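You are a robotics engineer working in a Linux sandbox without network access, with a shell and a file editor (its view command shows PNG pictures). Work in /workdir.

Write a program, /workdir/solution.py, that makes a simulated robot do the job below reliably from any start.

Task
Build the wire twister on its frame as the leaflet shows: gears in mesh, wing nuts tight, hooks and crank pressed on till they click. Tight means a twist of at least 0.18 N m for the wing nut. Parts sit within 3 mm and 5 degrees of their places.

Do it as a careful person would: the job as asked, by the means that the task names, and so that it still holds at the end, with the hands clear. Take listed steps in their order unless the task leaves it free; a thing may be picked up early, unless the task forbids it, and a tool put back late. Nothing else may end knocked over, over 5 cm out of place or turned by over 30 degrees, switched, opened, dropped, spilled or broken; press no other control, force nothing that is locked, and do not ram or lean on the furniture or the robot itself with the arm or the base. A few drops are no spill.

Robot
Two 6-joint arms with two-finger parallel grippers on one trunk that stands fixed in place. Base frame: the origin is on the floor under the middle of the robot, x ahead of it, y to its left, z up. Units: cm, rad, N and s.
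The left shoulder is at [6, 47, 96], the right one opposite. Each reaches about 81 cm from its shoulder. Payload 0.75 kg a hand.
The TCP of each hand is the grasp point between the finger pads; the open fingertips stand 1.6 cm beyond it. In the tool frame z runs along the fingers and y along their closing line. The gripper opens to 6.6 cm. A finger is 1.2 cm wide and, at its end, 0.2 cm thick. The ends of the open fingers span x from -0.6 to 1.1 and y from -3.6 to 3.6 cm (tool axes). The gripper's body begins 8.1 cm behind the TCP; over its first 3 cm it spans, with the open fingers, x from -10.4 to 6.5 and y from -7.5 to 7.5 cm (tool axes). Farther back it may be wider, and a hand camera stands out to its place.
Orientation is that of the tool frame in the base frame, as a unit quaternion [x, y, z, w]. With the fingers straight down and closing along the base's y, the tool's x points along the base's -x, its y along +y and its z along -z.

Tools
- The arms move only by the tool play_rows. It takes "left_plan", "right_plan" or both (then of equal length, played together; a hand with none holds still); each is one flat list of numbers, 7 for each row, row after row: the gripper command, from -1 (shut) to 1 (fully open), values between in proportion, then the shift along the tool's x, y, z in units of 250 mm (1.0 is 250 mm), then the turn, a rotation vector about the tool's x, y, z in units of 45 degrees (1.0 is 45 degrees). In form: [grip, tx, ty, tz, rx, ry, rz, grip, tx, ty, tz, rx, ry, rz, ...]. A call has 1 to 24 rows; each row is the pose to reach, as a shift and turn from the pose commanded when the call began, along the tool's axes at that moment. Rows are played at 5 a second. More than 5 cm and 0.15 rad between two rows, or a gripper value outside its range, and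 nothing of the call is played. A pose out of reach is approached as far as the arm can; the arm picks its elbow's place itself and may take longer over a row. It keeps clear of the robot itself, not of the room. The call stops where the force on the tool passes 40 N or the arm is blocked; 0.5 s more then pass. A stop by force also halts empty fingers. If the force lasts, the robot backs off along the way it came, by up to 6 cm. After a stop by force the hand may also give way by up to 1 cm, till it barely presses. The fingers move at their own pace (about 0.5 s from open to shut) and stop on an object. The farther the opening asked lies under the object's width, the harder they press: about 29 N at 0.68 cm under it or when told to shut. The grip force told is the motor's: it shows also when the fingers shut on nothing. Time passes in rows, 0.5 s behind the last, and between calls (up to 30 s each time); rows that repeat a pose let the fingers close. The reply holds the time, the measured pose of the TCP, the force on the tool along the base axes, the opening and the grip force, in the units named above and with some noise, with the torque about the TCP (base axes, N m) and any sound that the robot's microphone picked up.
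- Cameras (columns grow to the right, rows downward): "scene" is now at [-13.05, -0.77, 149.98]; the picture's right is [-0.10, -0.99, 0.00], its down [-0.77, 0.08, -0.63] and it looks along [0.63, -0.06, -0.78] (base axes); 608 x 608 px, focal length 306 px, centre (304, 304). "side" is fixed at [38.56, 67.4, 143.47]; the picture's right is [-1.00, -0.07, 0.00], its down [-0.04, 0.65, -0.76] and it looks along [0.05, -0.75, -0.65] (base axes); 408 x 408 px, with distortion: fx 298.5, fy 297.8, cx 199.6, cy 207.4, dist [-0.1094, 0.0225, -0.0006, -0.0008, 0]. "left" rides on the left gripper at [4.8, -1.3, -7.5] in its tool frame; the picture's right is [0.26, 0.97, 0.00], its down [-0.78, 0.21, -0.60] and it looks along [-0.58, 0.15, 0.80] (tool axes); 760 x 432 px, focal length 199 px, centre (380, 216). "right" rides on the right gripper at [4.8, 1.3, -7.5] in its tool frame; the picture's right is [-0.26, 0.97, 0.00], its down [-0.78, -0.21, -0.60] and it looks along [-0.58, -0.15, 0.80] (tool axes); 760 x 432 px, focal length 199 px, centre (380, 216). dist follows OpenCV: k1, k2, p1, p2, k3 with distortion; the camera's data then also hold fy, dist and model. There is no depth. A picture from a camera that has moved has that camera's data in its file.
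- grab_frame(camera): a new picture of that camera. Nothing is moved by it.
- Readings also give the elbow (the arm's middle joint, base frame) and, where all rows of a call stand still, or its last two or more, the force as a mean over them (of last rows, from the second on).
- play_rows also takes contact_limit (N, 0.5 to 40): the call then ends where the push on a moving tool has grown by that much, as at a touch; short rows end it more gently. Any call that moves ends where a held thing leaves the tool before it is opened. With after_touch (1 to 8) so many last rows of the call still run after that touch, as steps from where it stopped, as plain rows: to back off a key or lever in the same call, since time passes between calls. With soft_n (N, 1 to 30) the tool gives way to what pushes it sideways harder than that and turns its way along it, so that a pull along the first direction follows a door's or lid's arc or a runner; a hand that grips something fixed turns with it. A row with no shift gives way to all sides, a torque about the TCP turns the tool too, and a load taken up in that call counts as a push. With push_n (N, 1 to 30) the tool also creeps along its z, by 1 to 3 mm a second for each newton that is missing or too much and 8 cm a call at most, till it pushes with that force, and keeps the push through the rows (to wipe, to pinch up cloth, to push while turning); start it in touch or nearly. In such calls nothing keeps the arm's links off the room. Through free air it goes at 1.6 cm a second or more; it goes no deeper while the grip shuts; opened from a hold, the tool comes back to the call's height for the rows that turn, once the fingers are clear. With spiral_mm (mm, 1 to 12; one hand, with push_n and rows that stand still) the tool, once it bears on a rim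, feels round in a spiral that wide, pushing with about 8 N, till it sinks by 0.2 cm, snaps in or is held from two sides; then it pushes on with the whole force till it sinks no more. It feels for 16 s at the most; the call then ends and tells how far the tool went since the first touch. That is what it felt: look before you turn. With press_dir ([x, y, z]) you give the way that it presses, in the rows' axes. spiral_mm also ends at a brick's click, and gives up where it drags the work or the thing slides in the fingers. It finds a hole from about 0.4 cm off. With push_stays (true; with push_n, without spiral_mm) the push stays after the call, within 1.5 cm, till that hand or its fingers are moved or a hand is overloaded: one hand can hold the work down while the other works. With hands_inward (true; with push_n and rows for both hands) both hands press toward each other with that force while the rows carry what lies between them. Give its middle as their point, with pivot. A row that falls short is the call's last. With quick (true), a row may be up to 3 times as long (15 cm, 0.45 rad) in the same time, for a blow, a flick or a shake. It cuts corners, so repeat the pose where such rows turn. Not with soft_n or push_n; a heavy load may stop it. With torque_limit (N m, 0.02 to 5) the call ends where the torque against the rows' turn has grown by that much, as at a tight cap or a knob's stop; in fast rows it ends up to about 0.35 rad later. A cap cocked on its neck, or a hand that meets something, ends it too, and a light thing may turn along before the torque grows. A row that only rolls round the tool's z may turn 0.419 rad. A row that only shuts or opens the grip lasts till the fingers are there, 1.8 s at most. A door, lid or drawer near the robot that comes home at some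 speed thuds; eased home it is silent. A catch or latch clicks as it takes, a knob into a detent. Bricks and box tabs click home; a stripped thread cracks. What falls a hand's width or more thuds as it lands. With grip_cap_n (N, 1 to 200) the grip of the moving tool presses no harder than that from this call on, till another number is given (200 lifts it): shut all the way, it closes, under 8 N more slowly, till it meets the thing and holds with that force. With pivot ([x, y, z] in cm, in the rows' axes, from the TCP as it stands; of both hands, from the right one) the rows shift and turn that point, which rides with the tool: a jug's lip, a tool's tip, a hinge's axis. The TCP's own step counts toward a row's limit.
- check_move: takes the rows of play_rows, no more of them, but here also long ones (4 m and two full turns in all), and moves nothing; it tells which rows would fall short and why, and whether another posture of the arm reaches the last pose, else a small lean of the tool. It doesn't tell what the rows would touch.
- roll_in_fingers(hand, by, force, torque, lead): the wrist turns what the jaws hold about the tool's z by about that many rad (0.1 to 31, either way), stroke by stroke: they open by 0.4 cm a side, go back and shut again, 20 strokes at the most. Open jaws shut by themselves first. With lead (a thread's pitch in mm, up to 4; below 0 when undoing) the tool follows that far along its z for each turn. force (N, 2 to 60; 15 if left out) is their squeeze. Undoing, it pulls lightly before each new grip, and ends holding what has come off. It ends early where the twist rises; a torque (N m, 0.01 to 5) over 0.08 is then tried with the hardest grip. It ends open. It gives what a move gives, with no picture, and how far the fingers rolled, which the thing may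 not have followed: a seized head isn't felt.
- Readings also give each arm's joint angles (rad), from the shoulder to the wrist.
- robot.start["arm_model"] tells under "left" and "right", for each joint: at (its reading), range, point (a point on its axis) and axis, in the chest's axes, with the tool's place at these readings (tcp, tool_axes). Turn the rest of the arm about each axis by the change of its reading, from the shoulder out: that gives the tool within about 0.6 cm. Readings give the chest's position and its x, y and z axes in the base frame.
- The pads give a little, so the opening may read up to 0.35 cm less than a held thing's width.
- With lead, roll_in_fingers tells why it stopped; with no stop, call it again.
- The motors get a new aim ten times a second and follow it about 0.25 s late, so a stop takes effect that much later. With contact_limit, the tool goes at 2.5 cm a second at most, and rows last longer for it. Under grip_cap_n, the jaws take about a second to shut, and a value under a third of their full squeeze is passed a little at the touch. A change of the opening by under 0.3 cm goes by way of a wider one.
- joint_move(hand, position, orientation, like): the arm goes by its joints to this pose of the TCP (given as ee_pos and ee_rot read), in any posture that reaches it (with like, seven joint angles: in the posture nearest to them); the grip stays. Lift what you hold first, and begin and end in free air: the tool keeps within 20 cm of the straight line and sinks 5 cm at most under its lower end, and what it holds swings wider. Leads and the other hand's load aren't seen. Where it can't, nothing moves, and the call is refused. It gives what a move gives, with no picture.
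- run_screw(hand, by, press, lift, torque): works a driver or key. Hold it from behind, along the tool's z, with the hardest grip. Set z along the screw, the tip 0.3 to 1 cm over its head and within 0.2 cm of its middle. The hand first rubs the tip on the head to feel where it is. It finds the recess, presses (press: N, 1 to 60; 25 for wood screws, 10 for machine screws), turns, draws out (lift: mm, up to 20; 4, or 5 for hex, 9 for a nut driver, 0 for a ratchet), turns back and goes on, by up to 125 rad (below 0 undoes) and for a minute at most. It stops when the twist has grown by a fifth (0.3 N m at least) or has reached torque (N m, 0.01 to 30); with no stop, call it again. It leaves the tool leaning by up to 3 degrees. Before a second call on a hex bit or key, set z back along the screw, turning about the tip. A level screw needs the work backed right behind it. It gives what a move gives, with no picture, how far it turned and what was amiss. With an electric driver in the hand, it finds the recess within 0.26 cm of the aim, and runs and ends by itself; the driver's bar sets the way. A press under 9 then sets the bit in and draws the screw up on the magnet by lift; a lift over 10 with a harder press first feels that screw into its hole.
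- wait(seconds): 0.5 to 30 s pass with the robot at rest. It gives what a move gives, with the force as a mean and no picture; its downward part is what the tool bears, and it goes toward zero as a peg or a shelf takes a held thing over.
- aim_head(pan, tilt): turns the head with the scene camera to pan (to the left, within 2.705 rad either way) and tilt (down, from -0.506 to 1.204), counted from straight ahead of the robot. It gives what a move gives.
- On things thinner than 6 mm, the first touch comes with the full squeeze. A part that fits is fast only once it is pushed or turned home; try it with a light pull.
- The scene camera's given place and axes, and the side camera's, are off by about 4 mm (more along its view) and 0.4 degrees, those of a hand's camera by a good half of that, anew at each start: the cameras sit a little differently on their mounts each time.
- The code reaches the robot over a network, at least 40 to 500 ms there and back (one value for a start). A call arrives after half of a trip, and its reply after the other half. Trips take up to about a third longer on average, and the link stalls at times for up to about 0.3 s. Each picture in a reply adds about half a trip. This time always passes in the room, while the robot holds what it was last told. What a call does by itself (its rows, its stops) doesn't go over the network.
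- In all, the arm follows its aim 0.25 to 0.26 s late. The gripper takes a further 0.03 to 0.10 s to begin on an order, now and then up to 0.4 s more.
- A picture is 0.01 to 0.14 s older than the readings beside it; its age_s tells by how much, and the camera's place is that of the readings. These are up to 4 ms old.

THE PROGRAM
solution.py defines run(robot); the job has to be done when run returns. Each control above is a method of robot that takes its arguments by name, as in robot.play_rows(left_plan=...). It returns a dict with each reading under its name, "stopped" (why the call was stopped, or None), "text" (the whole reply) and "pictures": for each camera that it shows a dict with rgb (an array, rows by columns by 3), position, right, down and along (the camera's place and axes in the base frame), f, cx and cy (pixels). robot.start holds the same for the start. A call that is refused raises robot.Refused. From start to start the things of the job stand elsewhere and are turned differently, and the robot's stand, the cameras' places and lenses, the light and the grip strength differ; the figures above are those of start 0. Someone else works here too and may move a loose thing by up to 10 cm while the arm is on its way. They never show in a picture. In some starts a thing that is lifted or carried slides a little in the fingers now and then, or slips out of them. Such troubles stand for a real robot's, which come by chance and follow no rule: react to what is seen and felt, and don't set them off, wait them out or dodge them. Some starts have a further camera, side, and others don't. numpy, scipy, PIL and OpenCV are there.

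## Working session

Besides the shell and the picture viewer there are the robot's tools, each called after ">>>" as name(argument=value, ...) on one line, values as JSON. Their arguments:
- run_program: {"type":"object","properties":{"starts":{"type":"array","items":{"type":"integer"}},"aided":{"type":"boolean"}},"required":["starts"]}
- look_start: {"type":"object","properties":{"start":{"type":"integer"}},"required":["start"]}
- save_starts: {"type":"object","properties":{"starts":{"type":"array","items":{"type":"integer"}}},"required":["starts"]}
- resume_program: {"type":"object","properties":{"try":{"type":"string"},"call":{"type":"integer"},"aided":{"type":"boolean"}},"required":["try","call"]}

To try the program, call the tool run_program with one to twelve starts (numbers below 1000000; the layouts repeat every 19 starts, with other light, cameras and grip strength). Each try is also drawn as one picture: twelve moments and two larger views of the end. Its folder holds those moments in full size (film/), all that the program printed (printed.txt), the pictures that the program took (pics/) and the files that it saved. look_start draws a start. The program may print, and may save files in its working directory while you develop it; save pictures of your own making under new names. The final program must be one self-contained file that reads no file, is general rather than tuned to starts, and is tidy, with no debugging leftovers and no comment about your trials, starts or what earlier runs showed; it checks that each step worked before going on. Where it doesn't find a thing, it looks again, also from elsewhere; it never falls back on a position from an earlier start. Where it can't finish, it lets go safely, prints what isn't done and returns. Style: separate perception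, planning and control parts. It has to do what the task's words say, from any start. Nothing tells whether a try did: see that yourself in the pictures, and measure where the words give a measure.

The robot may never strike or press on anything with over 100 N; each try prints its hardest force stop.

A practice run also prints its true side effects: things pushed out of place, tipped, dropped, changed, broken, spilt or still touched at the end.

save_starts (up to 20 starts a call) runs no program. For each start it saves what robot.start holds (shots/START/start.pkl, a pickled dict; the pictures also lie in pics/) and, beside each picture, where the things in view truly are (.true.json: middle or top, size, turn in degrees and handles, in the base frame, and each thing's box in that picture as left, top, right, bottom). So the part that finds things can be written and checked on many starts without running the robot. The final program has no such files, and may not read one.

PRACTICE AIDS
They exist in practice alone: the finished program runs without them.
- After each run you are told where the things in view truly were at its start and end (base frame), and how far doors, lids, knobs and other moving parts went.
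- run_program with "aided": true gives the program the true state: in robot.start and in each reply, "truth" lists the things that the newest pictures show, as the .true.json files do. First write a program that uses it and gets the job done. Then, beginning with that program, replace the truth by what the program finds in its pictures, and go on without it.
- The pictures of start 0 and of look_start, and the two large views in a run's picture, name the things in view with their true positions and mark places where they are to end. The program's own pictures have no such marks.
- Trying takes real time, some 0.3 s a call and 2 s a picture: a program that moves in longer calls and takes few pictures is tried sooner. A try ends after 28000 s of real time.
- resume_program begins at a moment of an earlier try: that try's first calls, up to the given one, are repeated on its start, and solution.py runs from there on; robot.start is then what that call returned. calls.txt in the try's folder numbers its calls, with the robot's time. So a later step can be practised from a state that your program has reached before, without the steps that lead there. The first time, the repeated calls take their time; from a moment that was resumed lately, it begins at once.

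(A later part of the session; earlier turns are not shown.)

```bash
cd /workdir && cat src/d_vision.py src/e_calib.py
```

```text
# ======================================================================================
# Perception: pictures, and shapes fitted to their edges
# ======================================================================================

def camera_pose(picture):
    left, _, right = np.linalg.svd(np.column_stack([picture["right"], picture["down"], picture["along"]]))
    return pose(picture["position"], left @ right)


class View:
    """A picture, the pose of its camera, and which of its pixels show the room."""

    def __init__(self, picture, camera):
        self.camera = camera
        self.focal, self.centre = picture["f"], np.array([picture["cx"], picture["cy"]])
        self.image = cv2.GaussianBlur(np.asarray(picture["rgb"], np.float32), (0, 0), 0.6)
        self.free = np.zeros(self.image.shape[:2], np.float32)
        self.free[3:-3, 3:-3] = 1
        self._gradients, self.colours = {}, None

    def pixels(self, local):
        """Pixels of points that are given in the camera's axes."""
        return self.focal * local[..., :2] / np.maximum(local[..., 2:], 0.3) + self.centre

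    def project(self, points):
        return self.pixels(apply(inverse(self.camera), points))

    def normals(self, points, tangents):
        """Pixels and unit normals of edge points that are given in the camera's axes."""
        pixels = self.pixels(points)
        along = unit(self.pixels(points + 0.01 * tangents) - pixels)
        return pixels, along[..., ::-1] * [1, -1]

    @staticmethod
    def sample(image, pixels):
        flat = np.clip(pixels.reshape(-1, 2) - 0.5, -9, 9999).astype(np.float32)
        grid = np.resize(flat, (len(flat) // 1024 + 1, 1024, 2))
        values = cv2.remap(image, grid, None, cv2.INTER_LINEAR, borderMode=cv2.BORDER_REPLICATE)
        return values.reshape(-1, *image.shape[2:])[:len(flat)].reshape(pixels.shape[:-1] + image.shape[2:])

    def shows(self, pixels):
        return self.sample(self.free, pixels) > 0.9

    def hide(self, hulls, margin=2):
        """Blanks out convex bodies, given by their corners in the camera's axes."""
        for hull in hulls:
            outline = cv2.convexHull(np.clip(self.pixels(hull), -5000, 5000).round().astype(np.int32))
            cv2.fillConvexPoly(self.free, outline, 0)
            cv2.polylines(self.free, [outline], True, 0, 2 * margin)

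    def edge_evidence(self, pixels, normals, blur=0.0):
        """From -1 to 1: whether edges with these normals pass through these pixels."""
        if blur not in self._gradients:
            dx, dy = (cv2.Sobel(self.image, -1, *order, scale=1 / 8) for order in ((1, 0), (0, 1)))
            tensor = np.dstack([(dx * dx - dy * dy).sum(2), 2 * (dx * dy).sum(2), (dx * dx + dy * dy).sum(2)])
            tensor = cv2.GaussianBlur(tensor, (0, 0), blur) if blur else tensor
            floor = (3 + 0.03 * cv2.blur(self.image.mean(2), (9, 9))) ** 2
            self._gradients[blur] = np.ascontiguousarray(tensor[..., :2] / (tensor[..., 2] + floor)[..., None])
        double = self.sample(self._gradients[blur], pixels)
        nx, ny = normals[..., 0], normals[..., 1]
        return double[..., 0] * (nx * nx - ny * ny) + double[..., 1] * 2 * nx * ny

    def nearest_edges(self, pixels, normals, reach):
        """Along each normal the best edge within reach (px): its pixel, and a weight from 0 to 1."""
        steps = np.arange(-reach - 1, reach + 1.01, 0.5)
        profile = self.sample(self.image, pixels[:, None] + steps[:, None] * normals[:, None])
        slope = np.linalg.norm(profile[:, 2:] - profile[:, :-2], axis=2)
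        before, peak, after = slope[:, :-2], slope[:, 1:-1], slope[:, 2:]
        steps = steps[2:-2]
        merit = np.sqrt(peak) * np.exp(-0.5 * (steps / reach) ** 2) * (peak >= before) * (peak >= after)
        best = np.arange(len(pixels)), merit.argmax(1)
        fraction = (before - after)[best] / np.minimum((before - 2 * peak + after)[best], -1e-6)
        found = pixels + (steps[best[1]] + 0.25 * np.clip(fraction, -1, 1))[:, None] * normals
        weight = (merit[best] > 0) * ramp(self.edge_evidence(found, normals), 0.15, 0.7)
        return found, normals, weight * self.shows(found) * self.shows(pixels)


def seen_contour(shape, placed):
    """The contour of a shape that is placed so in a camera's axes, in those axes."""
    points, tangents = shape.contour(inverse(placed)[:3, 3])
    return apply(placed, points), tangents @ placed[:3, :3].T


def edge_scores(shape, view, place, shifts, blur=0.0, count=400):
    """How well the shape's edges agree with the picture, for each shift (base axes) of its place."""
    to_camera = inverse(view.camera)
    points, tangents = seen_contour(shape, to_camera @ place)
    stride = len(points) // count + 1
    points, tangents = points[::stride], tangents[::stride]
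    pixels, normals = view.normals(points + (shifts @ to_camera[:3, :3].T)[:, None], tangents)
    shown = view.shows(pixels)
    total = np.sum(view.edge_evidence(pixels, normals, blur) * shown, axis=1)
    return total / np.maximum(shown.sum(1), 0.5 * len(points) + 1)


def edge_score(shape, view, place):
    return edge_scores(shape, view, place, np.zeros((1, 3)))[0]


def square_grid(reach, step, axes=np.eye(3)[:2]):
    ticks = np.arange(-int(reach / step), int(reach / step) + 1) * step
    return np.array(list(itertools.product(ticks, repeat=len(axes)))) @ np.array(axes)


def best_place(shape, view, place, shifts, turns=(0,), blur=1.0):
    """The score and pose of the best among these shifts, and these turns about its own z."""
    best = -1, place
    for angle in turns:
        turned = place @ pose(rotation=about_z(angle))
        scores = edge_scores(shape, view, turned, shifts, blur, 160)
        if scores.max() > best[0]:
            best = scores.max(), shifted(turned, shifts[scores.argmax()])
    return best


def fit_edges(sights, placements, spread, start=None, reaches=(3, 2, 1.5), noise=1.0):
    """Fits parameters so that the edges of shapes fall on the edges in pictures.

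    sights lists (shape, view); placements(parameters) gives each one's pose in its camera's axes.
    Each parameter is expected within its spread of zero.
    """
    spread = np.array(spread, float)
    values = np.zeros(len(spread)) if start is None else np.array(start, float)
    for reach in reaches:
        matches = []
        for (shape, view), placed in zip(sights, placements(values)):
            points, tangents = shape.contour(inverse(placed)[:3, 3])
            pixels, normals = view.normals(apply(placed, points), tangents @ placed[:3, :3].T)
            matches.append((view, points) + view.nearest_edges(pixels, normals, reach))

        def misses(trial):
            return np.concatenate([np.sum((view.pixels(apply(placed, points)) - found) * normals, axis=1)
                                   for (view, points, found, normals, _), placed in zip(matches, placements(trial))])

        weights = np.concatenate([match[4] for match in matches]) / noise ** 2
        miss = misses(values)
        slopes = np.column_stack([(misses(values + step) - miss) / 1e-3 for step in np.diag(spread * 1e-3)])
        change = np.zeros(len(spread))
        for tolerance in reach * np.array([0.8, 0.5, 0.3, 0.25, 0.25]):
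            weighted = slopes.T * (weights / (1 + ((miss + slopes @ change) / tolerance) ** 2))
            change = np.linalg.solve(weighted @ slopes + np.eye(len(spread)), -weighted @ miss - values / spread)
        values = values + change * spread
    return values


def fit_place(shape, views, place, spread, reaches=(3, 2, 1.5)):
    """The pose near the given one that suits the pictures; spread is for shift and turn."""
    def placements(change):
        return [inverse(view.camera) @ nudged(place, change) for view in views]
    return nudged(place, fit_edges([(shape, view) for view in views], placements, spread, reaches=reaches))


# ======================================================================================
# Perception: where the hand and its camera truly are
# ======================================================================================

class ArmModel:
    """Turns an arm's readings into true poses. Its errors are found from pictures of the frame."""
    # Joint zeros, yield of three joints under weight, shift and turn of the camera, shift of the base.
    SPREAD = np.r_[[0.01] * 3, [0.05] * 3, 0.01, 0.02, 0.05, [0.3] * 3, [0.005] * 3, [0.15] * 3]

    def __init__(self, side):
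        self.side = side
        self.errors = np.zeros(len(self.SPREAD))
        self.mounts = []

    def correction(self, joints, errors=None):
        """The motion that takes the tool from where it is read to where it is."""
        errors = self.errors if errors is None else errors
        true = joints + errors[:6]
        true[[1, 2, 4]] += errors[6:9] * gravity_levers(joints)[[1, 2, 4]]
        return shifted(forward(self.side, true), errors[15:18]) @ inverse(forward(self.side, joints))

    def mount_error(self, errors=None):
        return nudged(np.eye(4), (self.errors if errors is None else errors)[9:15])

    def mount(self, errors=None):
        """The camera's pose in the tool's axes."""
        first = self.mounts[0]
        mean = nudged(first, np.median([difference(mount, first) for mount in self.mounts], axis=0))
        return mean @ self.mount_error(errors)

    def camera(self, joints, given, errors=None):
        return self.correction(joints, errors) @ given @ self.mount_error(errors)

    def joints_for(self, tool):
        """The joint readings at which the tool truly has this pose."""
        joints = solve_joints(self.side, tool)
        for _ in range(3):
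            joints = solve_joints(self.side, inverse(self.correction(joints)) @ tool)
        return joints


@dataclass
class Shot:
    """A picture from a hand's camera, with the readings that it was taken at."""
    model: ArmModel
    picture: dict
    joints: np.ndarray
    opening: float

    def camera(self, errors=None):
        return self.model.camera(self.joints, camera_pose(self.picture), errors)

    def tool(self):
        return self.camera() @ inverse(self.model.mount())

    def view(self):
        view = View(self.picture, self.camera())
        view.hide([apply(inverse(self.model.mount()), hull) for hull in hand_hulls(self.opening)])
        return view


class Calibration:
    """Fits the errors of both arms, and the pose of the frame, to pictures of the bare frame."""

    def __init__(self, models, frame):
        self.models, self.first_guess, self.frame = models, frame, frame
        self.sightings = []

    def fit_fingers(self, shot):
        """Finds the camera's shift on its mount from where it sees the open fingers."""
        model, shape = shot.model, finger_shape(shot.opening)
        view = View(shot.picture, model.mount())
        _, place = best_place(shape, view, np.eye(4), square_grid(0.75, 0.075, np.eye(3)))
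        place = fit_place(shape, [view], place, [0.3] * 3 + [1e-4] * 3)
        if edge_score(shape, view, place) > 0.6:
            model.errors[9:12] -= view.camera[:3, :3].T @ place[:3, 3]

    def add(self, shot):
        """Takes in a picture if it shows the frame, and brings that arm's errors roughly in line."""
        view = shot.view()
        earlier = [(other, seen) for other, seen in self.sightings if other.model is shot.model]
        reach = 4.5 if len(earlier) < 2 else 2.0
        _, place = best_place(FRAME, view, self.frame, square_grid(reach, 0.2), np.arange(-9, 10, 3) * DEG, 2.0)
        place = fit_place(FRAME, [view], place, [1, 1, 1, 0.05, 0.05, 0.05], (6, 4, 3, 2, 2))
        if edge_score(FRAME, view, place) < 0.65:
            return False
        self.sightings.append((shot, inverse(view.camera) @ place))
        probes, start = ring(5, 0, 4), shot.model.errors.copy()
        spread = ArmModel.SPREAD * np.where(np.arange(len(start)) // 3 == 3, 0.1, 1)
        expected = np.where(np.arange(len(start)) // 3 == 3, start, 0)

        def misses(errors):
            apart = [apply(other.camera(errors) @ seen, probes) - apply(self.frame, probes)
                     for other, seen in earlier + self.sightings[-1:]]
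            return np.r_[np.ravel(apart) / 0.1, (errors - expected) / spread]

        shot.model.errors = least_squares(misses, start, x_scale=spread, max_nfev=8).x
        return True

    def finish(self):
        """Fits everything to all the edges at once; returns the worst agreement of a picture."""
        shots = [shot for shot, _ in self.sightings]
        views = [shot.view() for shot in shots]
        sights = ([(FRAME, view) for view in views]
                  + [(finger_shape(shot.opening), View(shot.picture, np.eye(4))) for shot in shots[::2]])

        def split(values):
            errors = dict(zip(self.models, values[:-4].reshape(len(self.models), -1)))
            return errors, nudged(self.first_guess, np.r_[values[-4:-1], 0, 0, values[-1]])

        def placements(values):
            errors, frame = split(values)
            mounts = {model: inverse(model.mount(errors[model])) for model in self.models}
            return ([inverse(shot.camera(errors[shot.model])) @ frame for shot in shots]
                    + [mounts[shot.model] for shot in shots[::2]])

        spread = np.r_[np.tile(ArmModel.SPREAD, len(self.models)), 1, 1, 0.2, 0.05]
        start = np.concatenate([model.errors for model in self.models] + [np.zeros(4)])
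        errors, self.frame = split(fit_edges(sights, placements, spread, start, (4, 3, 2, 2, 1.5), noise=2.0))
        for model in self.models:
            model.errors = errors[model]
        return min(edge_score(FRAME, shot.view(), self.frame) for shot in shots)
```

```bash
cd /workdir && cat src/f_search.py src/g_planning.py
```

```text
# ======================================================================================
# Perception: finding things
# ======================================================================================

def colour_maps(view):
    """How much each pixel is of each colour, judged against the green of the table."""
    if view.colours is None:
        logs = np.log(view.image + 8)
        warm, cool, light = logs[..., 0] - logs[..., 1], logs[..., 2] - logs[..., 1], logs.mean(2)
        green = (warm < -0.08) & (warm > -0.5) & (np.abs(cool + 0.05) < 0.2) & (light > 3.9) & (view.free > 0)
        usual = [np.median(layer[green]) if green.sum() > 500 else default
                 for layer, default in ((warm, -0.22), (cool, -0.07), (light, 4.9))]
        warm, cool, light = warm - usual[0], cool - usual[1], light - usual[2]
        small = cv2.resize(view.image, None, fx=0.25, fy=0.25, interpolation=cv2.INTER_AREA).astype(np.uint8)
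        ground = np.log(cv2.resize(cv2.medianBlur(small, 21), light.shape[::-1]).astype(np.float32) + 8)
        view.colours = {
            "blue": ramp(cool - warm, 0.3, 0.6),
            "red": ramp(warm, 0.55, 0.85) * ramp(cool, -0.7, -0.45),
            "yellow": ramp(-cool, 0.22, 0.55) * ramp(warm, 0, 0.12) * ramp(-warm, -0.9, -0.65),
            "black": ramp(-light, 0.35, 0.75) * ramp(-np.abs(warm - 0.15), -0.45, -0.3) * ramp(cool, -0.3, -0.1),
            "white": ramp(light, -0.3, 0) * ramp(warm, 0.05, 0.13) * ramp(cool, -0.06, 0.02) * ramp(-warm, -0.5, -0.35),
            "pale": ramp(light, 0, 0.2) * ramp(warm, 0.05, 0.15) * ramp(cool, -0.45, -0.25),
            "table": ramp(-np.hypot(warm, cool), -0.2, -0.1),
            "steel": (ramp(np.linalg.norm(logs - ground, axis=2) + np.abs(warm), 0.12, 0.4)
                      * ramp(-np.hypot(warm - 0.12, cool - 0.03), -0.45, -0.28))}
    return view.colours


def paint_scores(shape, view, place, shifts, round_only=False):
    """From 0 to 1: how well the colours suit the shape, for each shift of its place."""
    maps, scores = colour_maps(view), []
    names = list(shape.paint)
    for name in names[:2] if round_only else names:
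        pixels = view.project(apply(place, shape.paint[name]) + shifts[:, None])
        shown = view.shows(pixels)
        values = 1 - view.sample(maps[names[0]], pixels) if name == "other" else view.sample(maps[name], pixels)
        scores.append(np.sum(values * shown, 1) / np.maximum(shown.sum(1), 0.5 * shown.shape[1]))
    return np.prod(scores, 0)


@dataclass
class Find:
    score: float
    place: np.ndarray


def turns_of(shape):
    size = np.abs(np.vstack([points for points, _ in shape.edges])[:, :2]).max()
    count = int(shape.period * size / (0.25 + 0.05 * size)) + 1
    return np.arange(count) * shape.period / count


def rate(shape, view, place):
    """About 1 where the picture shows the shape at this place."""
    colours = paint_scores(shape, view, place, np.zeros((1, 3)))[0]
    return max(edge_score(shape, view, place), 0) * np.sqrt(colours) / shape.clarity


def locate(shape, view, place, reach, turns=(0,)):
    """The best upright place of the shape within this reach of the given one, at its height."""
    step = max(0.1, 1.2 * np.linalg.norm(place[:3, 3] - view.camera[:3, 3]) / view.focal)
    _, place = best_place(shape, view, place, square_grid(reach, step), turns)
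    place = fit_place(shape, [view], place, [0.3, 0.3, 0.01, 0.002, 0.002, 0.1 if shape.period else 1e-4], (2, 2, 1.5))
    return Find(rate(shape, view, place), place)


def search(shape, view, height, centre=None, radius=60.0, tries=8):
    """Upright things of this shape that stand at this height, the best first."""
    step = 0.3
    xs, ys = (np.arange(low, high, step) for low, high in BENCH)
    spots = np.stack(np.meshgrid(xs, ys, [height], indexing="ij"), -1)[:, :, 0]
    centre = view.camera[:3, 3] if centre is None else centre
    wanted = (np.linalg.norm(spots[..., :2] - centre[:2], axis=-1) < radius)
    wanted &= unit(view.camera[:3, 3] - spots)[..., 2] > 0.35
    if not wanted.any():
        return []
    scores = np.zeros(wanted.shape, np.float32)
    scores[wanted] = paint_scores(shape, view, np.eye(4), spots[wanted], round_only=True)
    scores = cv2.GaussianBlur(scores, (0, 0), 1.0)
    peaks = np.argwhere((scores >= cv2.dilate(scores, np.ones((7, 7)))) & (scores > 0.15))
    finds = []
    for peak in sorted(map(tuple, peaks), key=lambda peak: -scores[peak])[:tries]:
        finds.append(locate(shape, view, pose(spots[peak]), shape.slack, turns_of(shape)))
    return distinct(finds)


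def distinct(finds, gap=1.5):
    kept = []
    for find in sorted(finds, key=lambda find: -find.score):
        if all(spacing(find.place, other.place) > gap for other in kept):
            kept.append(find)
    return kept


def take_stock(views, kinds, table):
    """The loose parts of these kinds that the views show; each spot goes to the kind that suits it best."""
    parts = [Part(kind, find.place, find.score) for kind in kinds for view in views
             for find in search(kind.shape, view, table + kind.rest, radius=32, tries=kind.count + 3)
             if find.score > 0.5]
    parts = distinct(parts, 2.2)
    return [part for kind in kinds for part in [part for part in parts if part.kind is kind][:kind.count]]


# ======================================================================================
# Planning: which hand holds a part, and how
# ======================================================================================

SPARE_OPENING = 1.3
GRIPPER_BODY = np.array([(x, y, -8.1) for x in (-10.4, -5, 0, 3) for y in np.linspace(-7.5, 7.5, 9)]
                        + [(6.5, y, -8.1) for y in np.linspace(-3.5, 3.5, 5)])
FINGER_SKIN = np.array([a + (b - a) * share for hull in FINGER_HULLS[:2] for a, b in itertools.combinations(hull, 2)
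                        for share in (0, 0.25, 0.5, 0.75, 1)])
FINGER_SKIN = np.unique(np.round(FINGER_SKIN / 0.2), axis=0) * 0.2


def posture_cost(model, tool):
    """Nothing for an easy posture, more near a limit or a straight wrist, infinite out of reach."""
    joints = model.joints_for(tool)
    room = min((joints[2] - 0.53) / 0.2, (1.2 - joints[1]) / 0.08, (joints[4] - 0.2) / 0.25,
               (1.75 - joints[4]) / 0.2, (1.9 - abs(joints[3])) / 0.6, (2.8 - abs(joints[5])) / 0.5)
    return np.inf if room < 0 else (1 - min(room, 1)) ** 2


def pillars_of(parts):
    """Rows of x, y, radius and top of the upright cylinders that these parts fill."""
    rows = [np.r_[apply(part.place, (x, y, 0))[:2], radius, part.place[2, 3] + height]
            for part in parts for x, y, radius, height in part.kind.pillars]
    return np.reshape(rows, (-1, 4))


def clearance(tool, opening, pillars):
    """The least distance between the hand and these cylinders."""
    pillars = pillars[np.linalg.norm(pillars[:, :2] - tool[:2, 3], axis=1) < 16 + pillars[:, 2]]
    if not len(pillars):
        return np.inf
    points = apply(tool, np.vstack(on_fingers(FINGER_SKIN, opening) + [GRIPPER_BODY]))
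    points = points[points[:, 2] < pillars[:, 3].max() + 2, None]
    beside = np.linalg.norm(points[..., :2] - pillars[:, :2], axis=-1) - pillars[:, 2]
    return np.maximum(beside, points[..., 2] - pillars[:, 3]).min(initial=np.inf)


def grasp_pose(kind, position, azimuth, tilt):
    """The tool's pose with the pads on the axis of an upright part that stands at this position."""
    rotation = hand_rotation(azimuth, tilt)
    lowest = FINGER_TIP[1]
    on_axis = FINGER_TIP[:2].mean(0) + [0.3 * np.sin(tilt), 0, 0]
    offset = np.r_[-(rotation @ on_axis)[:2], kind.tips - (rotation @ lowest)[2]]
    return pose(position + offset, rotation)


def grasp_cost(model, kind, position, azimuth, tilt, pillars):
    tool = grasp_pose(kind, position, azimuth, tilt)
    cost = posture_cost(model, tool)
    if np.isfinite(cost):
        cost = max(cost, posture_cost(model, raised(tool, 6)))
    if not np.isfinite(cost):
        return cost
    room = clearance(tool, kind.width + SPARE_OPENING, pillars)
    return np.inf if room < 0.15 else cost + 2 * (1 - min(room, 1)) ** 2 + 0.1 * wrap(azimuth - bearing(model.side, position)) ** 2


def pick_azimuths(part, side, turn_needed, place_azimuth):
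    """The azimuths from which a part may be taken, if it is to be turned by so much on its way."""
    kind, ahead = part.kind, bearing(side, part.place[:3, 3])
    if turn_needed is not None:
        period = kind.shape.period
        options = ahead + wrap(place_azimuth - turn_needed - ahead, period) + period * np.arange(-3, 4)
    elif kind.sideways is not None:
        along = ahead + wrap(yaw_of(part.place) + kind.facing - ahead, np.pi)
        options = np.unique(np.add.outer(along + np.pi * np.arange(-1, 2), kind.sideways * np.arange(-1, 2)))
    else:
        options = ahead + np.arange(-90, 91, 15) * DEG
    return [azimuth for azimuth in options if abs(azimuth - ahead) < 105 * DEG]


@dataclass
class Transfer:
    part: Part
    side: str
    tilt: float
    pick_azimuth: float
    place_azimuth: float
    cost: float


def plan_transfer(model, part, goal, pillars, keyed):
    """The cheapest way for this arm to bring the part to the goal, turned as the goal is if keyed."""
    best = None
    turn_needed = yaw_of(goal) - yaw_of(part.place) if keyed else None
    for tilt in np.arange(0, 46, 3) * DEG:
        tilt_cost = 2.5 * tilt ** 2
        if best and best.cost < tilt_cost:
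            break
        picks = {}
        for place_azimuth in bearing(model.side, goal[:3, 3]) + np.arange(-60, 61, 10) * DEG:
            place_cost = tilt_cost + grasp_cost(model, part.kind, goal[:3, 3], place_azimuth, tilt, pillars)
            if place_cost >= (best.cost if best else np.inf):
                continue
            for azimuth in pick_azimuths(part, model.side, turn_needed, place_azimuth):
                key = round(azimuth / (3 * DEG))
                if key not in picks:
                    picks[key] = grasp_cost(model, part.kind, part.place[:3, 3], azimuth, tilt, pillars)
                if place_cost + picks[key] < (best.cost if best else np.inf):
                    best = Transfer(part, model.side, tilt, azimuth, place_azimuth, place_cost + picks[key])
    return best


def viewing_pose(model, target, rotation, distance):
    """A pose from which the camera sees the target just below the fingertips, drawn in till in reach."""
    camera = model.mount()
    ray = camera[:3, :3] @ unit(np.array([0, -0.33, 1]))
    tool = pose(target - rotation @ (camera[:3, 3] + distance * ray), rotation)
    inward = unit(np.r_[(SHOULDERS[model.side] - target)[:2], 0])
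    for _ in range(30):
        joints = model.joints_for(tool)
        if joints[2] > 0.55 and joints[1] < 1.19:
            break
        tool = shifted(tool, 0.6 * inward)
    return tool
```

```bash
cd /workdir && cat src/h_control.py src/i_job.py dev.py build.sh
```

```text
# ======================================================================================
# Control: one soft arm
# ======================================================================================

def between(start, end, share):
    return nudged(start, share * difference(end, start))


def straight(start, end, step=2.5):
    """Poses along a straight line, the last steps shorter."""
    change = difference(end, start)
    count = int(max(np.linalg.norm(change[:3]) / step, np.linalg.norm(change[3:]) / 0.09)) + 1
    return [nudged(start, share * change) for share in eased(count)]


def eased(count):
    return np.r_[np.arange(1, count), count - 0.3, count] / count


class Arm:
    """Moves the true tool along given poses, making up for the sag and friction of the joints."""
    SAG = np.array([0, 0.045, 0.022, 0.025, 0.025, 0])  # rad for each metre of gravity lever
    FRICTION = np.array([0.002, 0.004, 0.0075, 0.0025, 0.003, 0.0025])  # rad of lag
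    LOAD_FRICTION = np.array([0, 0.022, 0, 0, 0, 0])  # more lag for each metre of gravity lever
    STIFFNESS = np.array([300, 300, 300, 60, 60, 60])  # N m / rad
    MAX_ROWS = 24

    def __init__(self, robot, side):
        self.robot, self.side = robot, side
        self.model = ArmModel(side)
        self.grip = FULL_OPENING
        self.extra_lag = np.zeros((2, 6))  # learnt, for each joint turning up and turning down
        self.take_in(robot.start)
        self.aim = self.read
        self.model.mounts.append(inverse(self.read) @ camera_pose(robot.start["pictures"][side]))

    def take_in(self, reply):
        self.reply = reply
        self.joints = np.array(reply[f"{self.side}_joint angles"])[[0, 1, 3, 4, 5, 6]] * JOINT_SIGNS[self.side]
        self.read = pose(reply[f"{self.side}_ee_pos"], Rotation.from_quat(reply[f"{self.side}_ee_rot"]).as_matrix())
        self.opening = reply[f"{self.side}_opening"]
        self.force = np.array(reply.get(f"{self.side}_mean force", reply[f"{self.side}_ft_force"]))
        if reply["stopped"]:
            self.aim = self.read

    @property
    def tool(self):
        return self.model.correction(self.joints) @ self.read

    def shoot(self):
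        picture = self.robot.grab_frame(camera=self.side)["pictures"][self.side]
        if len(self.model.mounts) < 8:
            self.model.mounts.append(inverse(self.read) @ camera_pose(picture))
        return Shot(self.model, picture, self.joints, self.opening)

    def aim_for(self, joints, heading=np.zeros(6), push=None):
        """The pose to command so that joints that turn this way come to these readings and push so."""
        levers = gravity_levers(joints)
        lag = self.FRICTION + self.LOAD_FRICTION * np.abs(levers) + np.where(heading > 0, *self.extra_lag)
        aim = joints - self.SAG * levers + heading * lag
        if push is not None:
            aim = aim + jacobian(joints)[:3].T @ push / 100 / self.STIFFNESS
        return forward(self.side, aim)

    def play(self, aims, **options):
        """Commands these poses, five a second, with further ones where a step is too long."""
        rows, last = [], self.aim
        for aim in aims:
            change = difference(aim, last)
            count = int(max(np.linalg.norm(change[:3]) / 4.8, np.linalg.norm(change[3:]) / 0.145)) + 1
            rows += [nudged(last, change * (k + 1) / count) for k in range(count)]
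            last = aim
        for first in range(0, len(rows), self.MAX_ROWS):
            chunk, plan = rows[first:first + self.MAX_ROWS], []
            for row in chunk:
                step = inverse(self.aim) @ row
                plan += [2 * self.grip / FULL_OPENING - 1, *(step[:3, 3] / 25), *(turn_vector(step) / (np.pi / 4))]
            reply = self.robot.play_rows(**{f"{self.side}_plan": [float(value) for value in plan]}, **options)
            self.aim = chunk[-1]
            self.take_in(reply)
            if reply["stopped"]:
                return False
        return True

    def trace(self, path, pushes=None, dwell=2, **options):
        """Follows a list of joint readings. Without pushes the joints are left relaxed at its end."""
        aims, heading, last = [], np.zeros(6), solve_joints(self.side, self.read)
        for index, joints in enumerate(path):
            heading = np.clip(heading + (joints - last) / 0.001, -1, 1)
            aims.append(self.aim_for(joints, heading, None if pushes is None else pushes[index]))
            last = joints
        aims += aims[-1:] * dwell
        if pushes is None:
            aims.append(self.aim_for(last))
        return self.play(aims, **options), heading

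    def move(self, *goals, step=2.5, **options):
        """Goes through these true poses on straight lines."""
        poses = [tool for start, end in zip((self.tool,) + goals, goals) for tool in straight(start, end, step)]
        return self.trace([self.model.joints_for(tool) for tool in poses], **options)[0]

    def travel(self, goal, height):
        """Goes up to the given height, across by the joints, and down to the goal."""
        up, over = (raised(tool, max(0, height - tool[2, 3])) for tool in (self.tool, goal))
        path = [self.model.joints_for(tool) for tool in straight(self.tool, up)]
        start, end = path[-1], self.model.joints_for(over)
        count = int(max(np.linalg.norm(difference(over, up)[:3]) / 3.5, np.abs(end - start).max() / 0.11)) + 1
        for share in eased(count):
            joints = start + share * (end - start)
            tool = self.model.correction(joints) @ forward(self.side, joints)
            if tool[2, 3] < height - 0.3:
                joints = self.model.joints_for(raised(tool, height - tool[2, 3]))
            path.append(joints)
        path += [self.model.joints_for(tool) for tool in straight(over, goal)]
        if not self.trace(path)[0]:
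            raise Setback(f"the {self.side} arm was stopped on its way")

    def jump(self, goal):
        """Goes to a pose in free air by the robot's own joint move, which also resets the aim."""
        aim = self.aim_for(self.model.joints_for(goal))
        like = np.insert(solve_joints(self.side, aim) * JOINT_SIGNS[self.side], 2, 0)
        reply = self.robot.joint_move(hand=self.side, position=aim[:3, 3].tolist(), like=like.tolist(),
                                      orientation=Rotation.from_matrix(aim[:3, :3]).as_quat().tolist())
        self.aim = aim
        self.take_in(reply)

    def miss(self, goal):
        return difference(goal, self.tool)

    def settle(self, goal, level=0.04, height=0.1, tries=6):
        """Steps toward a pose close by till the tool is within these distances of it."""
        for _ in range(tries):
            miss = self.miss(goal)
            if np.linalg.norm(miss[:2]) < level and abs(miss[2]) < height and np.linalg.norm(miss[3:]) < 0.7 * DEG:
                return True
            start, target = solve_joints(self.side, self.read), self.model.joints_for(goal)
            free, heading = self.trace([start + share * (target - start) for share in eased(int(np.linalg.norm(miss[:3]) / 0.7) + 1)])
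            if not free:
                return False
            short = (target - solve_joints(self.side, self.read)) * heading
            for row, sign in enumerate((1, -1)):
                self.extra_lag[row] += 0.7 * np.clip(short, -0.005, 0.005) * (heading * sign > 0.5)
            self.extra_lag = np.clip(self.extra_lag, -0.01, 0.012)
        return False

    def set_grip(self, opening):
        self.grip = float(np.clip(opening, 0, FULL_OPENING))
        self.play([self.aim] * 2)


# ======================================================================================
# The job
# ======================================================================================

class Job:
    # Azimuth off the arm's bearing, tilt and roll (degrees) and distance of the looks at the frame.
    FRAME_LOOKS = ((0, 30, 0, 22), (0, 20, 40, 20), (0, 12, 0, 19), (0, 20, -40, 20),
                   (-28, 38, 0, 18), (0, 40, 0, 16), (28, 38, 0, 18))

    def __init__(self, robot):
        self.robot = robot
        self.arms = {side: Arm(robot, side) for side in SHOULDERS}
        self.frame = None
        self.table = TABLE_HEIGHT
        self.loose, self.built = [], []

    # ---- getting to know the bench ----

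    def park(self, arm):
        spot = np.array([32, 42 * np.sign(SHOULDERS[arm.side][1]), self.table + 26])
        if np.linalg.norm(arm.tool[:3, 3] - spot) > 3:
            if arm.tool[2, 3] < self.table + 17:
                arm.move(raised(arm.tool, self.table + 18 - arm.tool[2, 3]))
            arm.jump(pose(spot, hand_rotation(bearing(arm.side, spot), 0)))

    def use(self, side):
        for arm in self.arms.values():
            if arm.side != side:
                self.park(arm)
        return self.arms.get(side)

    def scene_view(self, pan=0.0):
        self.use(None)
        self.robot.aim_head(pan=pan, tilt=0.85)
        picture = self.robot.grab_frame(camera="scene")["pictures"]["scene"]
        return View(picture, camera_pose(picture))

    def find_frame(self):
        for pan in (0.0, -0.3, 0.3):
            finds = search(FRAME, self.scene_view(pan), self.table + BOARD_HEIGHT, radius=200, tries=4)
            if finds and finds[0].score > 0.55:
                return finds[0].place
        raise Setback("the frame was not found")

    def calibrate(self):
        calibration = Calibration([arm.model for arm in self.arms.values()], self.find_frame())
        middle = apply(calibration.frame, (0, -1, 0))
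        for side in self.arms:
            arm, used = self.use(side), 0
            for azimuth, tilt, roll, distance in self.FRAME_LOOKS:
                rotation = hand_rotation(bearing(side, middle) + azimuth * DEG, tilt * DEG) @ about_z(roll * DEG)
                arm.travel(viewing_pose(arm.model, middle, rotation, distance), self.table + 11)
                shot = arm.shoot()
                if not used:
                    calibration.fit_fingers(shot)
                used += calibration.add(shot)
            if used < 5:
                raise Setback(f"the {side} camera did not see the frame well enough")
        agreement = calibration.finish()
        note("calibrated", agreement, calibration.frame[:3, 3], yaw_of(calibration.frame) / DEG)
        self.frame = calibration.frame
        self.table = self.frame[2, 3] - BOARD_HEIGHT

    def missing(self, kinds):
        return [kind for kind in kinds if sum(part.kind is kind for part in self.loose + self.built) < kind.count]

    def survey(self):
        """Looks over the bench from above till every part has been seen."""
        views = []
        for offset in (0, 12, -12):
            for side, y in (("right", -29 + offset), ("left", 19 + offset)):
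                arm = self.use(side)
                arm.grip = 0
                for x, tilt in ((38, 0), (48, 7), (55, 20)):
                    arm.travel(pose((x, y, self.table + 21), hand_rotation(0, tilt * DEG)), self.table + 20)
                    views.append(arm.shoot().view())
            self.loose = take_stock(views, KINDS, self.table)
            note("stock", [(p.kind.shape.name[:6], *p.place[:2, 3].round(1), round(p.score, 2)) for p in self.loose])
            if not self.missing(KINDS):
                return

    # ---- taking a part and putting it in ----

    def pillars(self, without=None):
        studs = [np.r_[apply(self.frame, (x, y, 0))[:2], 0.4, self.frame[2, 3] + STUD_HEIGHT] for x, y in STUDS.values()]
        return np.vstack(studs + [pillars_of([part for part in self.loose + self.built if part is not without])])

    def safe_height(self):
        """For the TCP: over everything, with a part hanging below it."""
        return self.pillars()[:, 3].max() + 6.5

    def plan(self, kind, goal, keyed):
        options = []
        for part in self.loose:
            if part.kind is kind:
                pillars = self.pillars(without=part)
                pillars = pillars[np.linalg.norm(pillars[:, :2] - goal[:2, 3], axis=1) > 0.5]
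                options += [plan_transfer(arm.model, part, goal, pillars, keyed) for arm in self.arms.values()]
        options = [option for option in options if option]
        return min(options, key=lambda option: option.cost) if options else None

    def pick(self, transfer):
        """Takes the part; returns its pose in the tool's axes."""
        part, kind, arm = transfer.part, transfer.part.kind, self.use(transfer.side)
        shape, planned_yaw = kind.shape, yaw_of(part.place)
        spread = [0.3, 0.3, 0.1, 0.002, 0.002, 0.1 if shape.period else 1e-4]

        def grasp():
            turned = wrap(yaw_of(part.place) - planned_yaw, shape.period) if shape.period else 0
            return grasp_pose(kind, part.place[:3, 3], transfer.pick_azimuth + turned, transfer.tilt)

        arm.grip = kind.width + SPARE_OPENING
        middle = raised(part.place, kind.tips)[:3, 3]
        arm.travel(viewing_pose(arm.model, middle, grasp()[:3, :3], 17), self.safe_height())
        views = [arm.shoot().view()]
        find = locate(shape, views[0], part.place, 1.0, np.arange(-9, 10, 3) * DEG if shape.period else (0,))
        note("look", find.score, difference(find.place, part.place), draw=(shape, views[0], find.place))
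        if find.score < 0.5:
            raise Setback(f"the {shape.name} is gone")
        part.place = find.place
        hover = min(kind.height, 2.6 + kind.tips) - kind.tips + 0.9
        arm.move(raised(grasp(), hover + 1), raised(grasp(), hover))
        views.append(arm.shoot().view())
        part.place = fit_place(shape, views, locate(shape, views[1], part.place, 0.4).place, spread)
        note("hover", [rate(shape, view, part.place) for view in views], difference(part.place, find.place), part.place[:3, 3],
             draw=(shape, views[1], part.place))
        arm.settle(raised(grasp(), hover - 0.6), 0.1, 0.3, 3)
        arm.settle(raised(grasp(), 0.25), 0.1, 0.2, 3)
        arm.settle(grasp(), 0.08, 0.07, 4)
        note("grasp miss", arm.miss(grasp()))
        arm.set_grip(0)
        held = inverse(arm.tool) @ part.place
        note("closed", arm.opening, arm.miss(grasp()), held[:3, 3])
        if abs(arm.opening - kind.width + 0.1) > 0.35:
            raise Setback(f"the fingers missed the {shape.name}")
        held[1, 3] = 0
        self.loose.remove(part)
        arm.move(raised(arm.tool, 2.2), step=0.8)
        return held

    def check_held(self, arm, kind, held):
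        shot = arm.shoot()
        shot.opening = max(shot.opening, kind.width)
        view, tool = shot.view(), shot.tool()
        shape = kind.shape
        _, place = best_place(shape, view, tool @ held, square_grid(0.3, 0.06, [tool[:3, 0]]), blur=0.8)
        place = fit_place(shape, [view], place, [0.1, 0.1, 0.03, 0.002, 0.002, 0.03 if shape.period else 1e-4], (2, 1.5, 1.5))
        note("held", edge_score(shape, view, place), (inverse(tool) @ place)[:3, 3] - held[:3, 3],
             difference(place, tool @ held), draw=(shape, view, place))
        return inverse(tool) @ place

    def put_in(self, transfer, held, goal, keyed):
        kind, arm = transfer.part.kind, self.arms[transfer.side]
        if not keyed:
            nominal = grasp_pose(kind, goal[:3, 3], transfer.place_azimuth, transfer.tilt)
            goal = pose(goal[:3, 3], about_z(yaw_of(nominal @ held)))
        arm.travel(raised(goal @ inverse(held), kind.depth + 1.2), self.safe_height())
        held = self.check_held(arm, kind, held)
        seat = goal @ inverse(held)
        arm.settle(raised(seat, kind.depth + 0.6), 0.08, 0.2, 3)
        arm.settle(raised(seat, kind.depth + 0.2), 0.035, 0.1, 5)
        note("mouth miss", arm.miss(raised(seat, kind.depth + 0.2)))
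        path = [arm.model.joints_for(tool) for tool in straight(arm.tool, seat, 0.25)]
        arm.trace(path, [-2 * UP * (k + 1) / len(path) for k in range(len(path))])
        note("pressed", arm.miss(seat), arm.force, arm.reply["text"].split("\n")[-1][:0])
        for radius in (0.1, 0.2, 0.3):
            if arm.miss(seat)[2] > -0.12:
                break
            now = raised(seat, -arm.miss(seat)[2] - 0.2)
            path = [arm.model.joints_for(shifted(now, offset)) for offset in np.vstack([ring(radius, 0, 8)] * 2 + [np.zeros((1, 3))])]
            path += [arm.model.joints_for(tool) for tool in straight(now, seat, 0.4)]
            arm.trace(path, [-4 * UP] * len(path))
            note("wiggled", arm.miss(seat), arm.force)
        self.check_held(arm, kind, held)
        arm.trace([solve_joints(arm.side, arm.read)])
        arm.set_grip(kind.width + SPARE_OPENING)
        arm.move(raised(arm.tool, 4), step=1.2)
        view = arm.shoot().view()
        find = locate(kind.shape, view, goal, 0.3)
        note("placed", find.score, difference(find.place, goal), draw=(kind.shape, view, find.place))
        self.built.append(Part(kind, pose(goal[:3, 3], find.place[:3, :3])))

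    def install(self, kind, spot, height, yaw=None):
        goal = self.frame @ pose((*spot, height), about_z(yaw or 0))
        transfer = self.plan(kind, goal, yaw is not None)
        if transfer is None:
            raise Setback(f"no hand can bring a {kind.shape.name} to its place")
        note("PLAN", kind.shape.name, spot, transfer.side, np.array([transfer.tilt, transfer.pick_azimuth, transfer.place_azimuth]) / DEG, transfer.cost)
        self.put_in(transfer, self.pick(transfer), goal, yaw is not None)

    def meshing_yaw(self, kind, spot):
        """The turn on the frame at which a gear on this spot meshes with the large gear."""
        large = next(part for part in self.built if part.kind is LARGE_GEARS)
        toward, period = np.arctan2(spot[1], spot[0]), kind.shape.period
        phase = (yaw_of(large.place) - yaw_of(self.frame) - toward) / LARGE_GEAR.period
        return toward + np.pi + (0.5 - phase) * period

    def build(self):
        self.calibrate()
        self.survey()
        for name in ("crank", "far", "middle", "near", "left"):
            self.install(BUSHES, HOLES[name], -1.2)
        self.install(LARGE_GEARS, HOLES["middle"], -1.0)
        for kind, name in ((CRANK_GEARS, "crank"), (SMALL_GEARS, "left"), (SMALL_GEARS, "far"), (SMALL_GEARS, "near")):
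            self.install(kind, HOLES[name], -1.0, self.meshing_yaw(kind, HOLES[name]))


def run(robot):
    Job(robot).build()


# ---------------- development hooks (not part of the final program) ----------------
import pickle as _pk, traceback as _tb, time as _time
np.set_printoptions(precision=2, suppress=True, linewidth=220)
_LOG = open("log.txt", "w"); _N = [0, 0]; _JOB = []; _SHOTS = []; _MOVES = []
def _fmt(a):
    if isinstance(a, np.ndarray) and a.shape == (6,): return "[%.1f %.1f %.1f mm %.1f %.1f %.1f deg]" % (*(a[:3] * 10), *(a[3:] / DEG))
    if isinstance(a, (float, np.floating)): return "%.2f" % a
    if isinstance(a, (list, tuple)): return "(" + " ".join(map(_fmt, a)) + ")"
    return str(a)
def note(*a, draw=None):
    tag = ""
    if draw is not None:
        shape, view, place = draw; _N[1] += 1; tag = " #%d" % _N[1]
        uv, _ = view.normals(*seen_contour(shape, inverse(view.camera) @ place))
        h = int(np.clip(np.abs(uv - np.median(uv, 0)).max() + 16, 40, 160)); c = np.clip(np.median(uv, 0), 0, view.image.shape[1::-1]).round().astype(int); o = c - h; s = 240 / (2 * h)
        im = cv2.copyMakeBorder(np.clip(view.image, 0, 255).astype("u1")[..., ::-1], 200, 200, 200, 200, 0)[o[1] + 200:o[1] + 200 + 2 * h, o[0] + 200:o[0] + 200 + 2 * h]
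        im = cv2.resize((255 * (im / 255.) ** .8).astype("u1"), (240, 240), interpolation=cv2.INTER_CUBIC)
        for p, ok in zip(uv, view.shows(uv)):
            x, y = ((p - o) * s).astype(int)
            if 0 <= x < 240 and 0 <= y < 240: im[y:y + 2, x:x + 1] = (255, 0, 255) if ok else (255, 255, 0)
        im = im[::-1, ::-1].copy(); cv2.putText(im, "%d %s" % (_N[1], a[0]), (2, 12), 0, .42, (0, 255, 255), 1); cv2.imwrite("d%03d.png" % _N[1], im)
        _SHOTS.append(dict(n=_N[1], tag=a[0], shape=shape.name, place=place, camera=view.camera, call=getattr(view, "call", None), side=getattr(view, "side", None), opening=getattr(view, "opening", None)))
    _LOG.write("c%d " % _N[0] + " ".join(map(_fmt, a)) + tag + "\n"); _LOG.flush()
class _Counted:
    def __init__(s, r): s._r = r; s.start = r.start; s.Refused = r.Refused
    def __getattr__(s, k):
        f = getattr(s._r, k)
        def g(**kw):
            _N[0] += 1; r = f(**kw)
            extra = [l for l in r.get("text", "").split("\n") if l and not l.startswith(("left_", "right_", "chest", "head", "time")) and k != "grab_frame"]
            if extra: note("  TEXT", k, " | ".join(extra)[:400])
            if "pictures" in r and k == "grab_frame":
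                for p in r["pictures"].values(): p["call"] = _N[0]
            return r
        return g
_view = Shot.view
def _shot_view(s):
    v = _view(s); v.call, v.side, v.opening = s.picture.get("call"), s.model.side, s.opening; return v
Shot.view = _shot_view
_trace = Arm.trace
def _tr(s, path, pushes=None, **k):
    q0 = solve_joints(s.side, s.read); r = _trace(s, path, pushes, **k)
    _MOVES.append(dict(call=_N[0], side=s.side, q0=q0, target=path[-1], n=len(path), q=solve_joints(s.side, s.read), heading=r[1], push=None if pushes is None else pushes[-1], lag=s.extra_lag.copy(), aim=solve_joints(s.side, s.aim), F=s.force, t=s.reply["time"]))
    return r
Arm.trace = _tr
_init = Job.__init__
def _jinit(s, robot): _JOB.append(s); _init(s, robot)
Job.__init__ = _jinit
_run = run
def run(robot):
    try:
        (globals().get("experiment") or _run)(_Counted(robot))
    except Exception:
        note(_tb.format_exc()); print(_tb.format_exc()[-300:])
    finally:
        j = _JOB[0]
        _pk.dump(dict(shots=_SHOTS, moves=_MOVES, frame=j.frame, models={k: (a.model.errors, a.model.mounts) for k, a in j.arms.items()}), open("dev.pkl", "wb"))
#!/bin/bash
# ./build.sh [dev files...]: concatenates src/*.py (+ extras) into solution.py; lib.py is always the plain one
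cd /workdir; cat src/[a-z]_*.py > lib.py; cat lib.py "$@" > solution.py
```

View /workdir/runs/012_start0/d001.png

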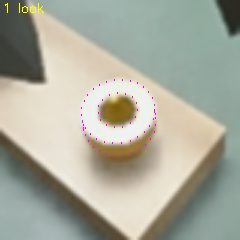

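View /workdir/runs/012_start0/pics/085_right.png

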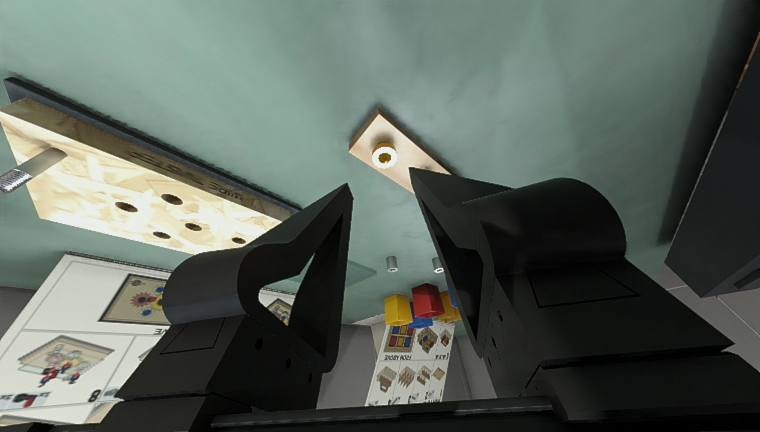

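```bash
cd /workdir && tail -8 runs/012_start0/calls.txt | cut -c1-300; grep -v "joints allow" runs/012_start3/log.txt; cat off.py mont.py; cat shots/0/*.true.json 2>/dev/null | head -c 200; ls shots/0 shots/0/pics
```

```text
59 156.0 s grab_frame
60 158.9 s play_rows
61 159.0 s grab_frame
62 162.0 s play_rows
63 162.1 s grab_frame
64 193.8 s joint_move
65 199.1 s play_rows
66 199.2 s grab_frame
c35 calibrated 0.80 [56.71 -2.9  76.66] 1.00
c49 stock ((bush 35.20 7.60 1.14) (bush 35.90 12.50 1.13) (bush 37.20 22.40 1.10) (bush 36.50 17.50 1.03) (large  62.40 -23.10 0.92) (crank  62.30 -31.80 0.76) (small  52.60 -33.10 1.04) (small  52.70 -21.50 0.95) (small  56.00 -27.40 0.94) (sleeve 46.60 22.50 1.08) (sleeve 37.90 -28.70 0.78) (wing n 39.90 -18.50 0.93) (wing n 36.00 -20.40 0.91) (hook 57.80 -45.00 1.07) (hook 37.10 -38.30 1.02) (hook 42.50 -40.70 1.02))
c63 stock ((bush 35.20 7.60 1.14) (bush 35.90 12.50 1.13) (bush 38.00 27.50 1.13) (bush 37.20 22.40 1.10) (bush 36.60 17.60 1.04) (large  62.40 -23.10 0.92) (crank  62.30 -31.80 0.76) (small  56.10 -27.30 1.04) (small  52.60 -33.10 1.04) (small  52.80 -21.50 0.99) (sleeve 46.60 22.50 1.08) (wing n 39.90 -18.50 0.93) (wing n 36.00 -20.40 0.91) (hook 57.80 -45.00 1.07) (hook 42.60 -40.60 1.03) (hook 37.10 -38.30 1.02) (crank 38.10 -28.90 1.00))
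c77 stock ((bush 35.20 7.60 1.14) (bush 35.90 12.50 1.13) (bush 38.00 27.50 1.13) (bush 37.20 22.40 1.10) (bush 36.60 17.60 1.04) (large  62.40 -23.10 0.92) (crank  62.20 -32.00 0.84) (small  56.10 -27.30 1.04) (small  52.60 -33.10 1.04) (small  52.90 -21.40 1.02) (sleeve 46.60 22.50 1.08) (cover 59.40 19.20 1.10) (wing n 36.00 -20.50 0.97) (wing n 39.90 -18.60 0.94) (hook 42.40 -40.80 1.10) (hook 57.80 -45.00 1.07) (hook 37.10 -38.30 1.02) (crank 38.10 -28.90 1.00))
c77 PLAN bush (0 -4.86) right [18.   61.88 37.69] 0.25
c80 look 0.00 [-1.2 2.3 0.0 mm 0.0 -0.0 0.0 deg] #1
c80 Traceback (most recent call last):
  File "solution.py", line 1341, in run
    (globals().get("experiment") or _run)(_Counted(robot))
    ~~~~~~~~~~~~~~~~~~~~~~~~~~~~~~~~~~~~~^^^^^^^^^^^^^^^^^
  File "solution.py", line 1287, in run
    Job(robot).build()
    ~~~~~~~~~~~~~~~~^^
  File "solution.py", line 1280, in build
    self.install(BUSHES, HOLES[name], -1.2)
    ~~~~~~~~~~~~^^^^^^^^^^^^^^^^^^^^^^^^^^^
  File "solution.py", line 1267, in install
    self.put_in(transfer, self.pick(transfer), goal, yaw is not None)
                          ~~~~~~~~~^^^^^^^^^^
  File "solution.py", line 1197, in pick
    raise Setback(f"the {shape.name} is gone")
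<run_path>.Setback: the bush is gone

"""offline helpers"""
import sys,pickle,glob,time;sys.path.insert(0,'/workdir')
from lib import *
from mont import mont,zoom
np.set_printoptions(precision=2,suppress=True,linewidth=200)
def old_log(run):
    L=pickle.load(open(f'/workdir/runs/{run}/log.pkl','rb'))
    F={s:sorted(glob.glob(f'/workdir/runs/{run}/pics/*_{s}.png'),key=lambda f:int(f.split('/')[-1].split('_')[0])) for s in('left','right')}
    out=[]
    for d in L:
        if 'pic' in d:
            s=d['side'];d['file']=F[s][d['n']];d['pic']['rgb']=cv2.imread(d['file'])[...,::-1]
            d['q']=np.array(d[s+'_joint angles'])[[0,1,3,4,5,6]]*JOINT_SIGNS[s]
            d['read']=pose(d[s+'_ee_pos'],Rotation.from_quat(d[s+'_ee_rot']).as_matrix());d['given']=camera_pose(d['pic']);d['op']=d[s+'_opening'];out.append(d)
        elif 'scene' in d: out.append(d)
    return out
def draw(view,items,half=40,s=4,centre=None,rgb=None,gamma=1,text=None,flip=True):
    """items: (shape,place in world)"""
    im=np.clip(view.image if rgb is None else rgb,0,255).astype('u1')[...,::-1]
    C=[view.normals(*seen_contour(sh,inverse(view.camera)@pl)) for sh,pl in items]
    hx,hy=(half,half) if np.isscalar(half) else half
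    c=np.clip((C[0][0].mean(0) if centre is None else np.array(centre)),0,im.shape[1::-1]).round().astype(int)
    o=c-[hx,hy];P=400
    im=cv2.copyMakeBorder(im,P,P,P,P,0)[o[1]+P:o[1]+P+2*hy,o[0]+P:o[0]+P+2*hx]
    im=cv2.resize((255*(im/255.)**gamma).astype('u1'),None,fx=s,fy=s,interpolation=cv2.INTER_CUBIC)
    for uv,n in C:
        for p,ok in zip(uv,view.shows(uv)):
            cv2.circle(im,tuple(int(v) for v in np.clip((p-o)*s-.5,-99,9999).round()),1,(255,0,255) if ok else (255,255,0),-1)
    if flip and view.image.shape[1]==760: im=im[::-1,::-1].copy()
    if text: cv2.putText(im,text,(2,12),0,.42,(0,255,255),1)
    return im
def show(ims,cols,out='/workdir/v/a.png'): mont(ims,out,cols,flip=False)
def start0_views():
    M,frame=pickle.load(open('/tmp/cal11.pkl','rb'))[0];out={}
    for run in('009','010','011'):
        for i,d in enumerate(e for e in old_log(run+'_start0') if 'pic' in e):
            d['v']=View(d['pic'],M[d['side']].camera(d['q'],d['given']));out[int(run),i]=d
    return out,M,frame
def rectify(v,c,w=2,z0=-.5,z1=4.5,s=60,axis=None,top=False,gamma=.8):
    c=np.array(c,float);d=unit(np.r_[(c-v.camera[:3,3])[:2],0]);e=np.cross(d,UP) if axis is None else np.array(axis,float)
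    up=np.cross(UP,e) if top else UP
    X,Z=np.meshgrid(np.arange(-w,w,1/s),np.arange(z1,z0,-1/s));uv=v.project(c+X[...,None]*e+Z[...,None]*up).astype('f4')-.5
    im=cv2.remap(v.raw if hasattr(v,'raw') else v.image,uv,None,cv2.INTER_CUBIC);im=(255*(np.clip(im,0,255)/255)**gamma).astype('u1')[...,::-1].copy()
    for x in np.arange(np.ceil(-w*2)/2,w,.5):
        for z in np.arange(np.ceil(z0*2)/2,z1,.5): cv2.circle(im,(int((x+w)*s),int((z1-z)*s)),2 if x%1==0 and z%1==0 else 1,(0,0,255) if x and z else (255,0,255),-1)
    for z in np.arange(np.ceil(z0),z1):cv2.putText(im,'%d'%z,(1,int((z1-z)*s)+4),0,.4,(0,255,255),1)
    return im
import cv2,numpy as np,sys,glob
def mont(files,out,cols=2,scale=1,crop=None,flip=True,label=True):
    ims=[]
    for f in files:
        im=cv2.imread(f) if isinstance(f,str) else f
        if flip and im.shape[1]==760: im=im[::-1,::-1]
        if crop: im=im[crop[1]:crop[3],crop[0]:crop[2]]
        im=cv2.resize(im,None,fx=scale,fy=scale,interpolation=cv2.INTER_CUBIC if scale>=1 else cv2.INTER_AREA)
        if label and isinstance(f,str): cv2.putText(im,f.split('/')[-1][:-4],(3,14),0,.5,(0,255,255),1)
        ims.append(im)
    h=max(i.shape[0] for i in ims);w=max(i.shape[1] for i in ims)
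    ims=[cv2.copyMakeBorder(i,0,h-i.shape[0],0,w-i.shape[1],0) for i in ims]
    while len(ims)%cols: ims.append(np.zeros_like(ims[0]))
    cv2.imwrite(out,np.vstack([np.hstack(ims[i:i+cols]) for i in range(0,len(ims),cols)]))
def zoom(f,box,s,gamma=1,flip=False,grid=20):
    im=cv2.imread(f) if isinstance(f,str) else f
    x0,y0,x1,y1=[int(b) for b in box]
    im=cv2.copyMakeBorder(im,200,200,200,200,0)[y0+200:y1+200,x0+200:x1+200]
    im=(255*(im/255.)**gamma).astype('u1')
    im=cv2.resize(im,None,fx=s,fy=s,interpolation=cv2.INTER_CUBIC)
    if grid:
      for x in range(-(-x0//grid)*grid,x1,grid):
        cv2.line(im,((x-x0)*s,0),((x-x0)*s,6),(0,255,255),1);cv2.putText(im,str(x),((x-x0)*s+2,16),0,.35,(0,255,255),1)
        for y in range(-(-y0//grid)*grid,y1,grid): cv2.circle(im,((x-x0)*s,(y-y0)*s),1,(0,0,255),-1)
      for y in range(-(-y0//grid)*grid,y1,grid): cv2.putText(im,str(y),(1,(y-y0)*s+4),0,.35,(0,255,255),1)
    return im
shots/0:
pics
start.pkl

shots/0/pics:
000_left.json
000_left.png
000_left.true.json
000_right.json
000_right.png
000_right.true.json
000_scene.json
000_scene.png
000_scene.true.json
000_side.json
000_side.png
000_side.true.json
```

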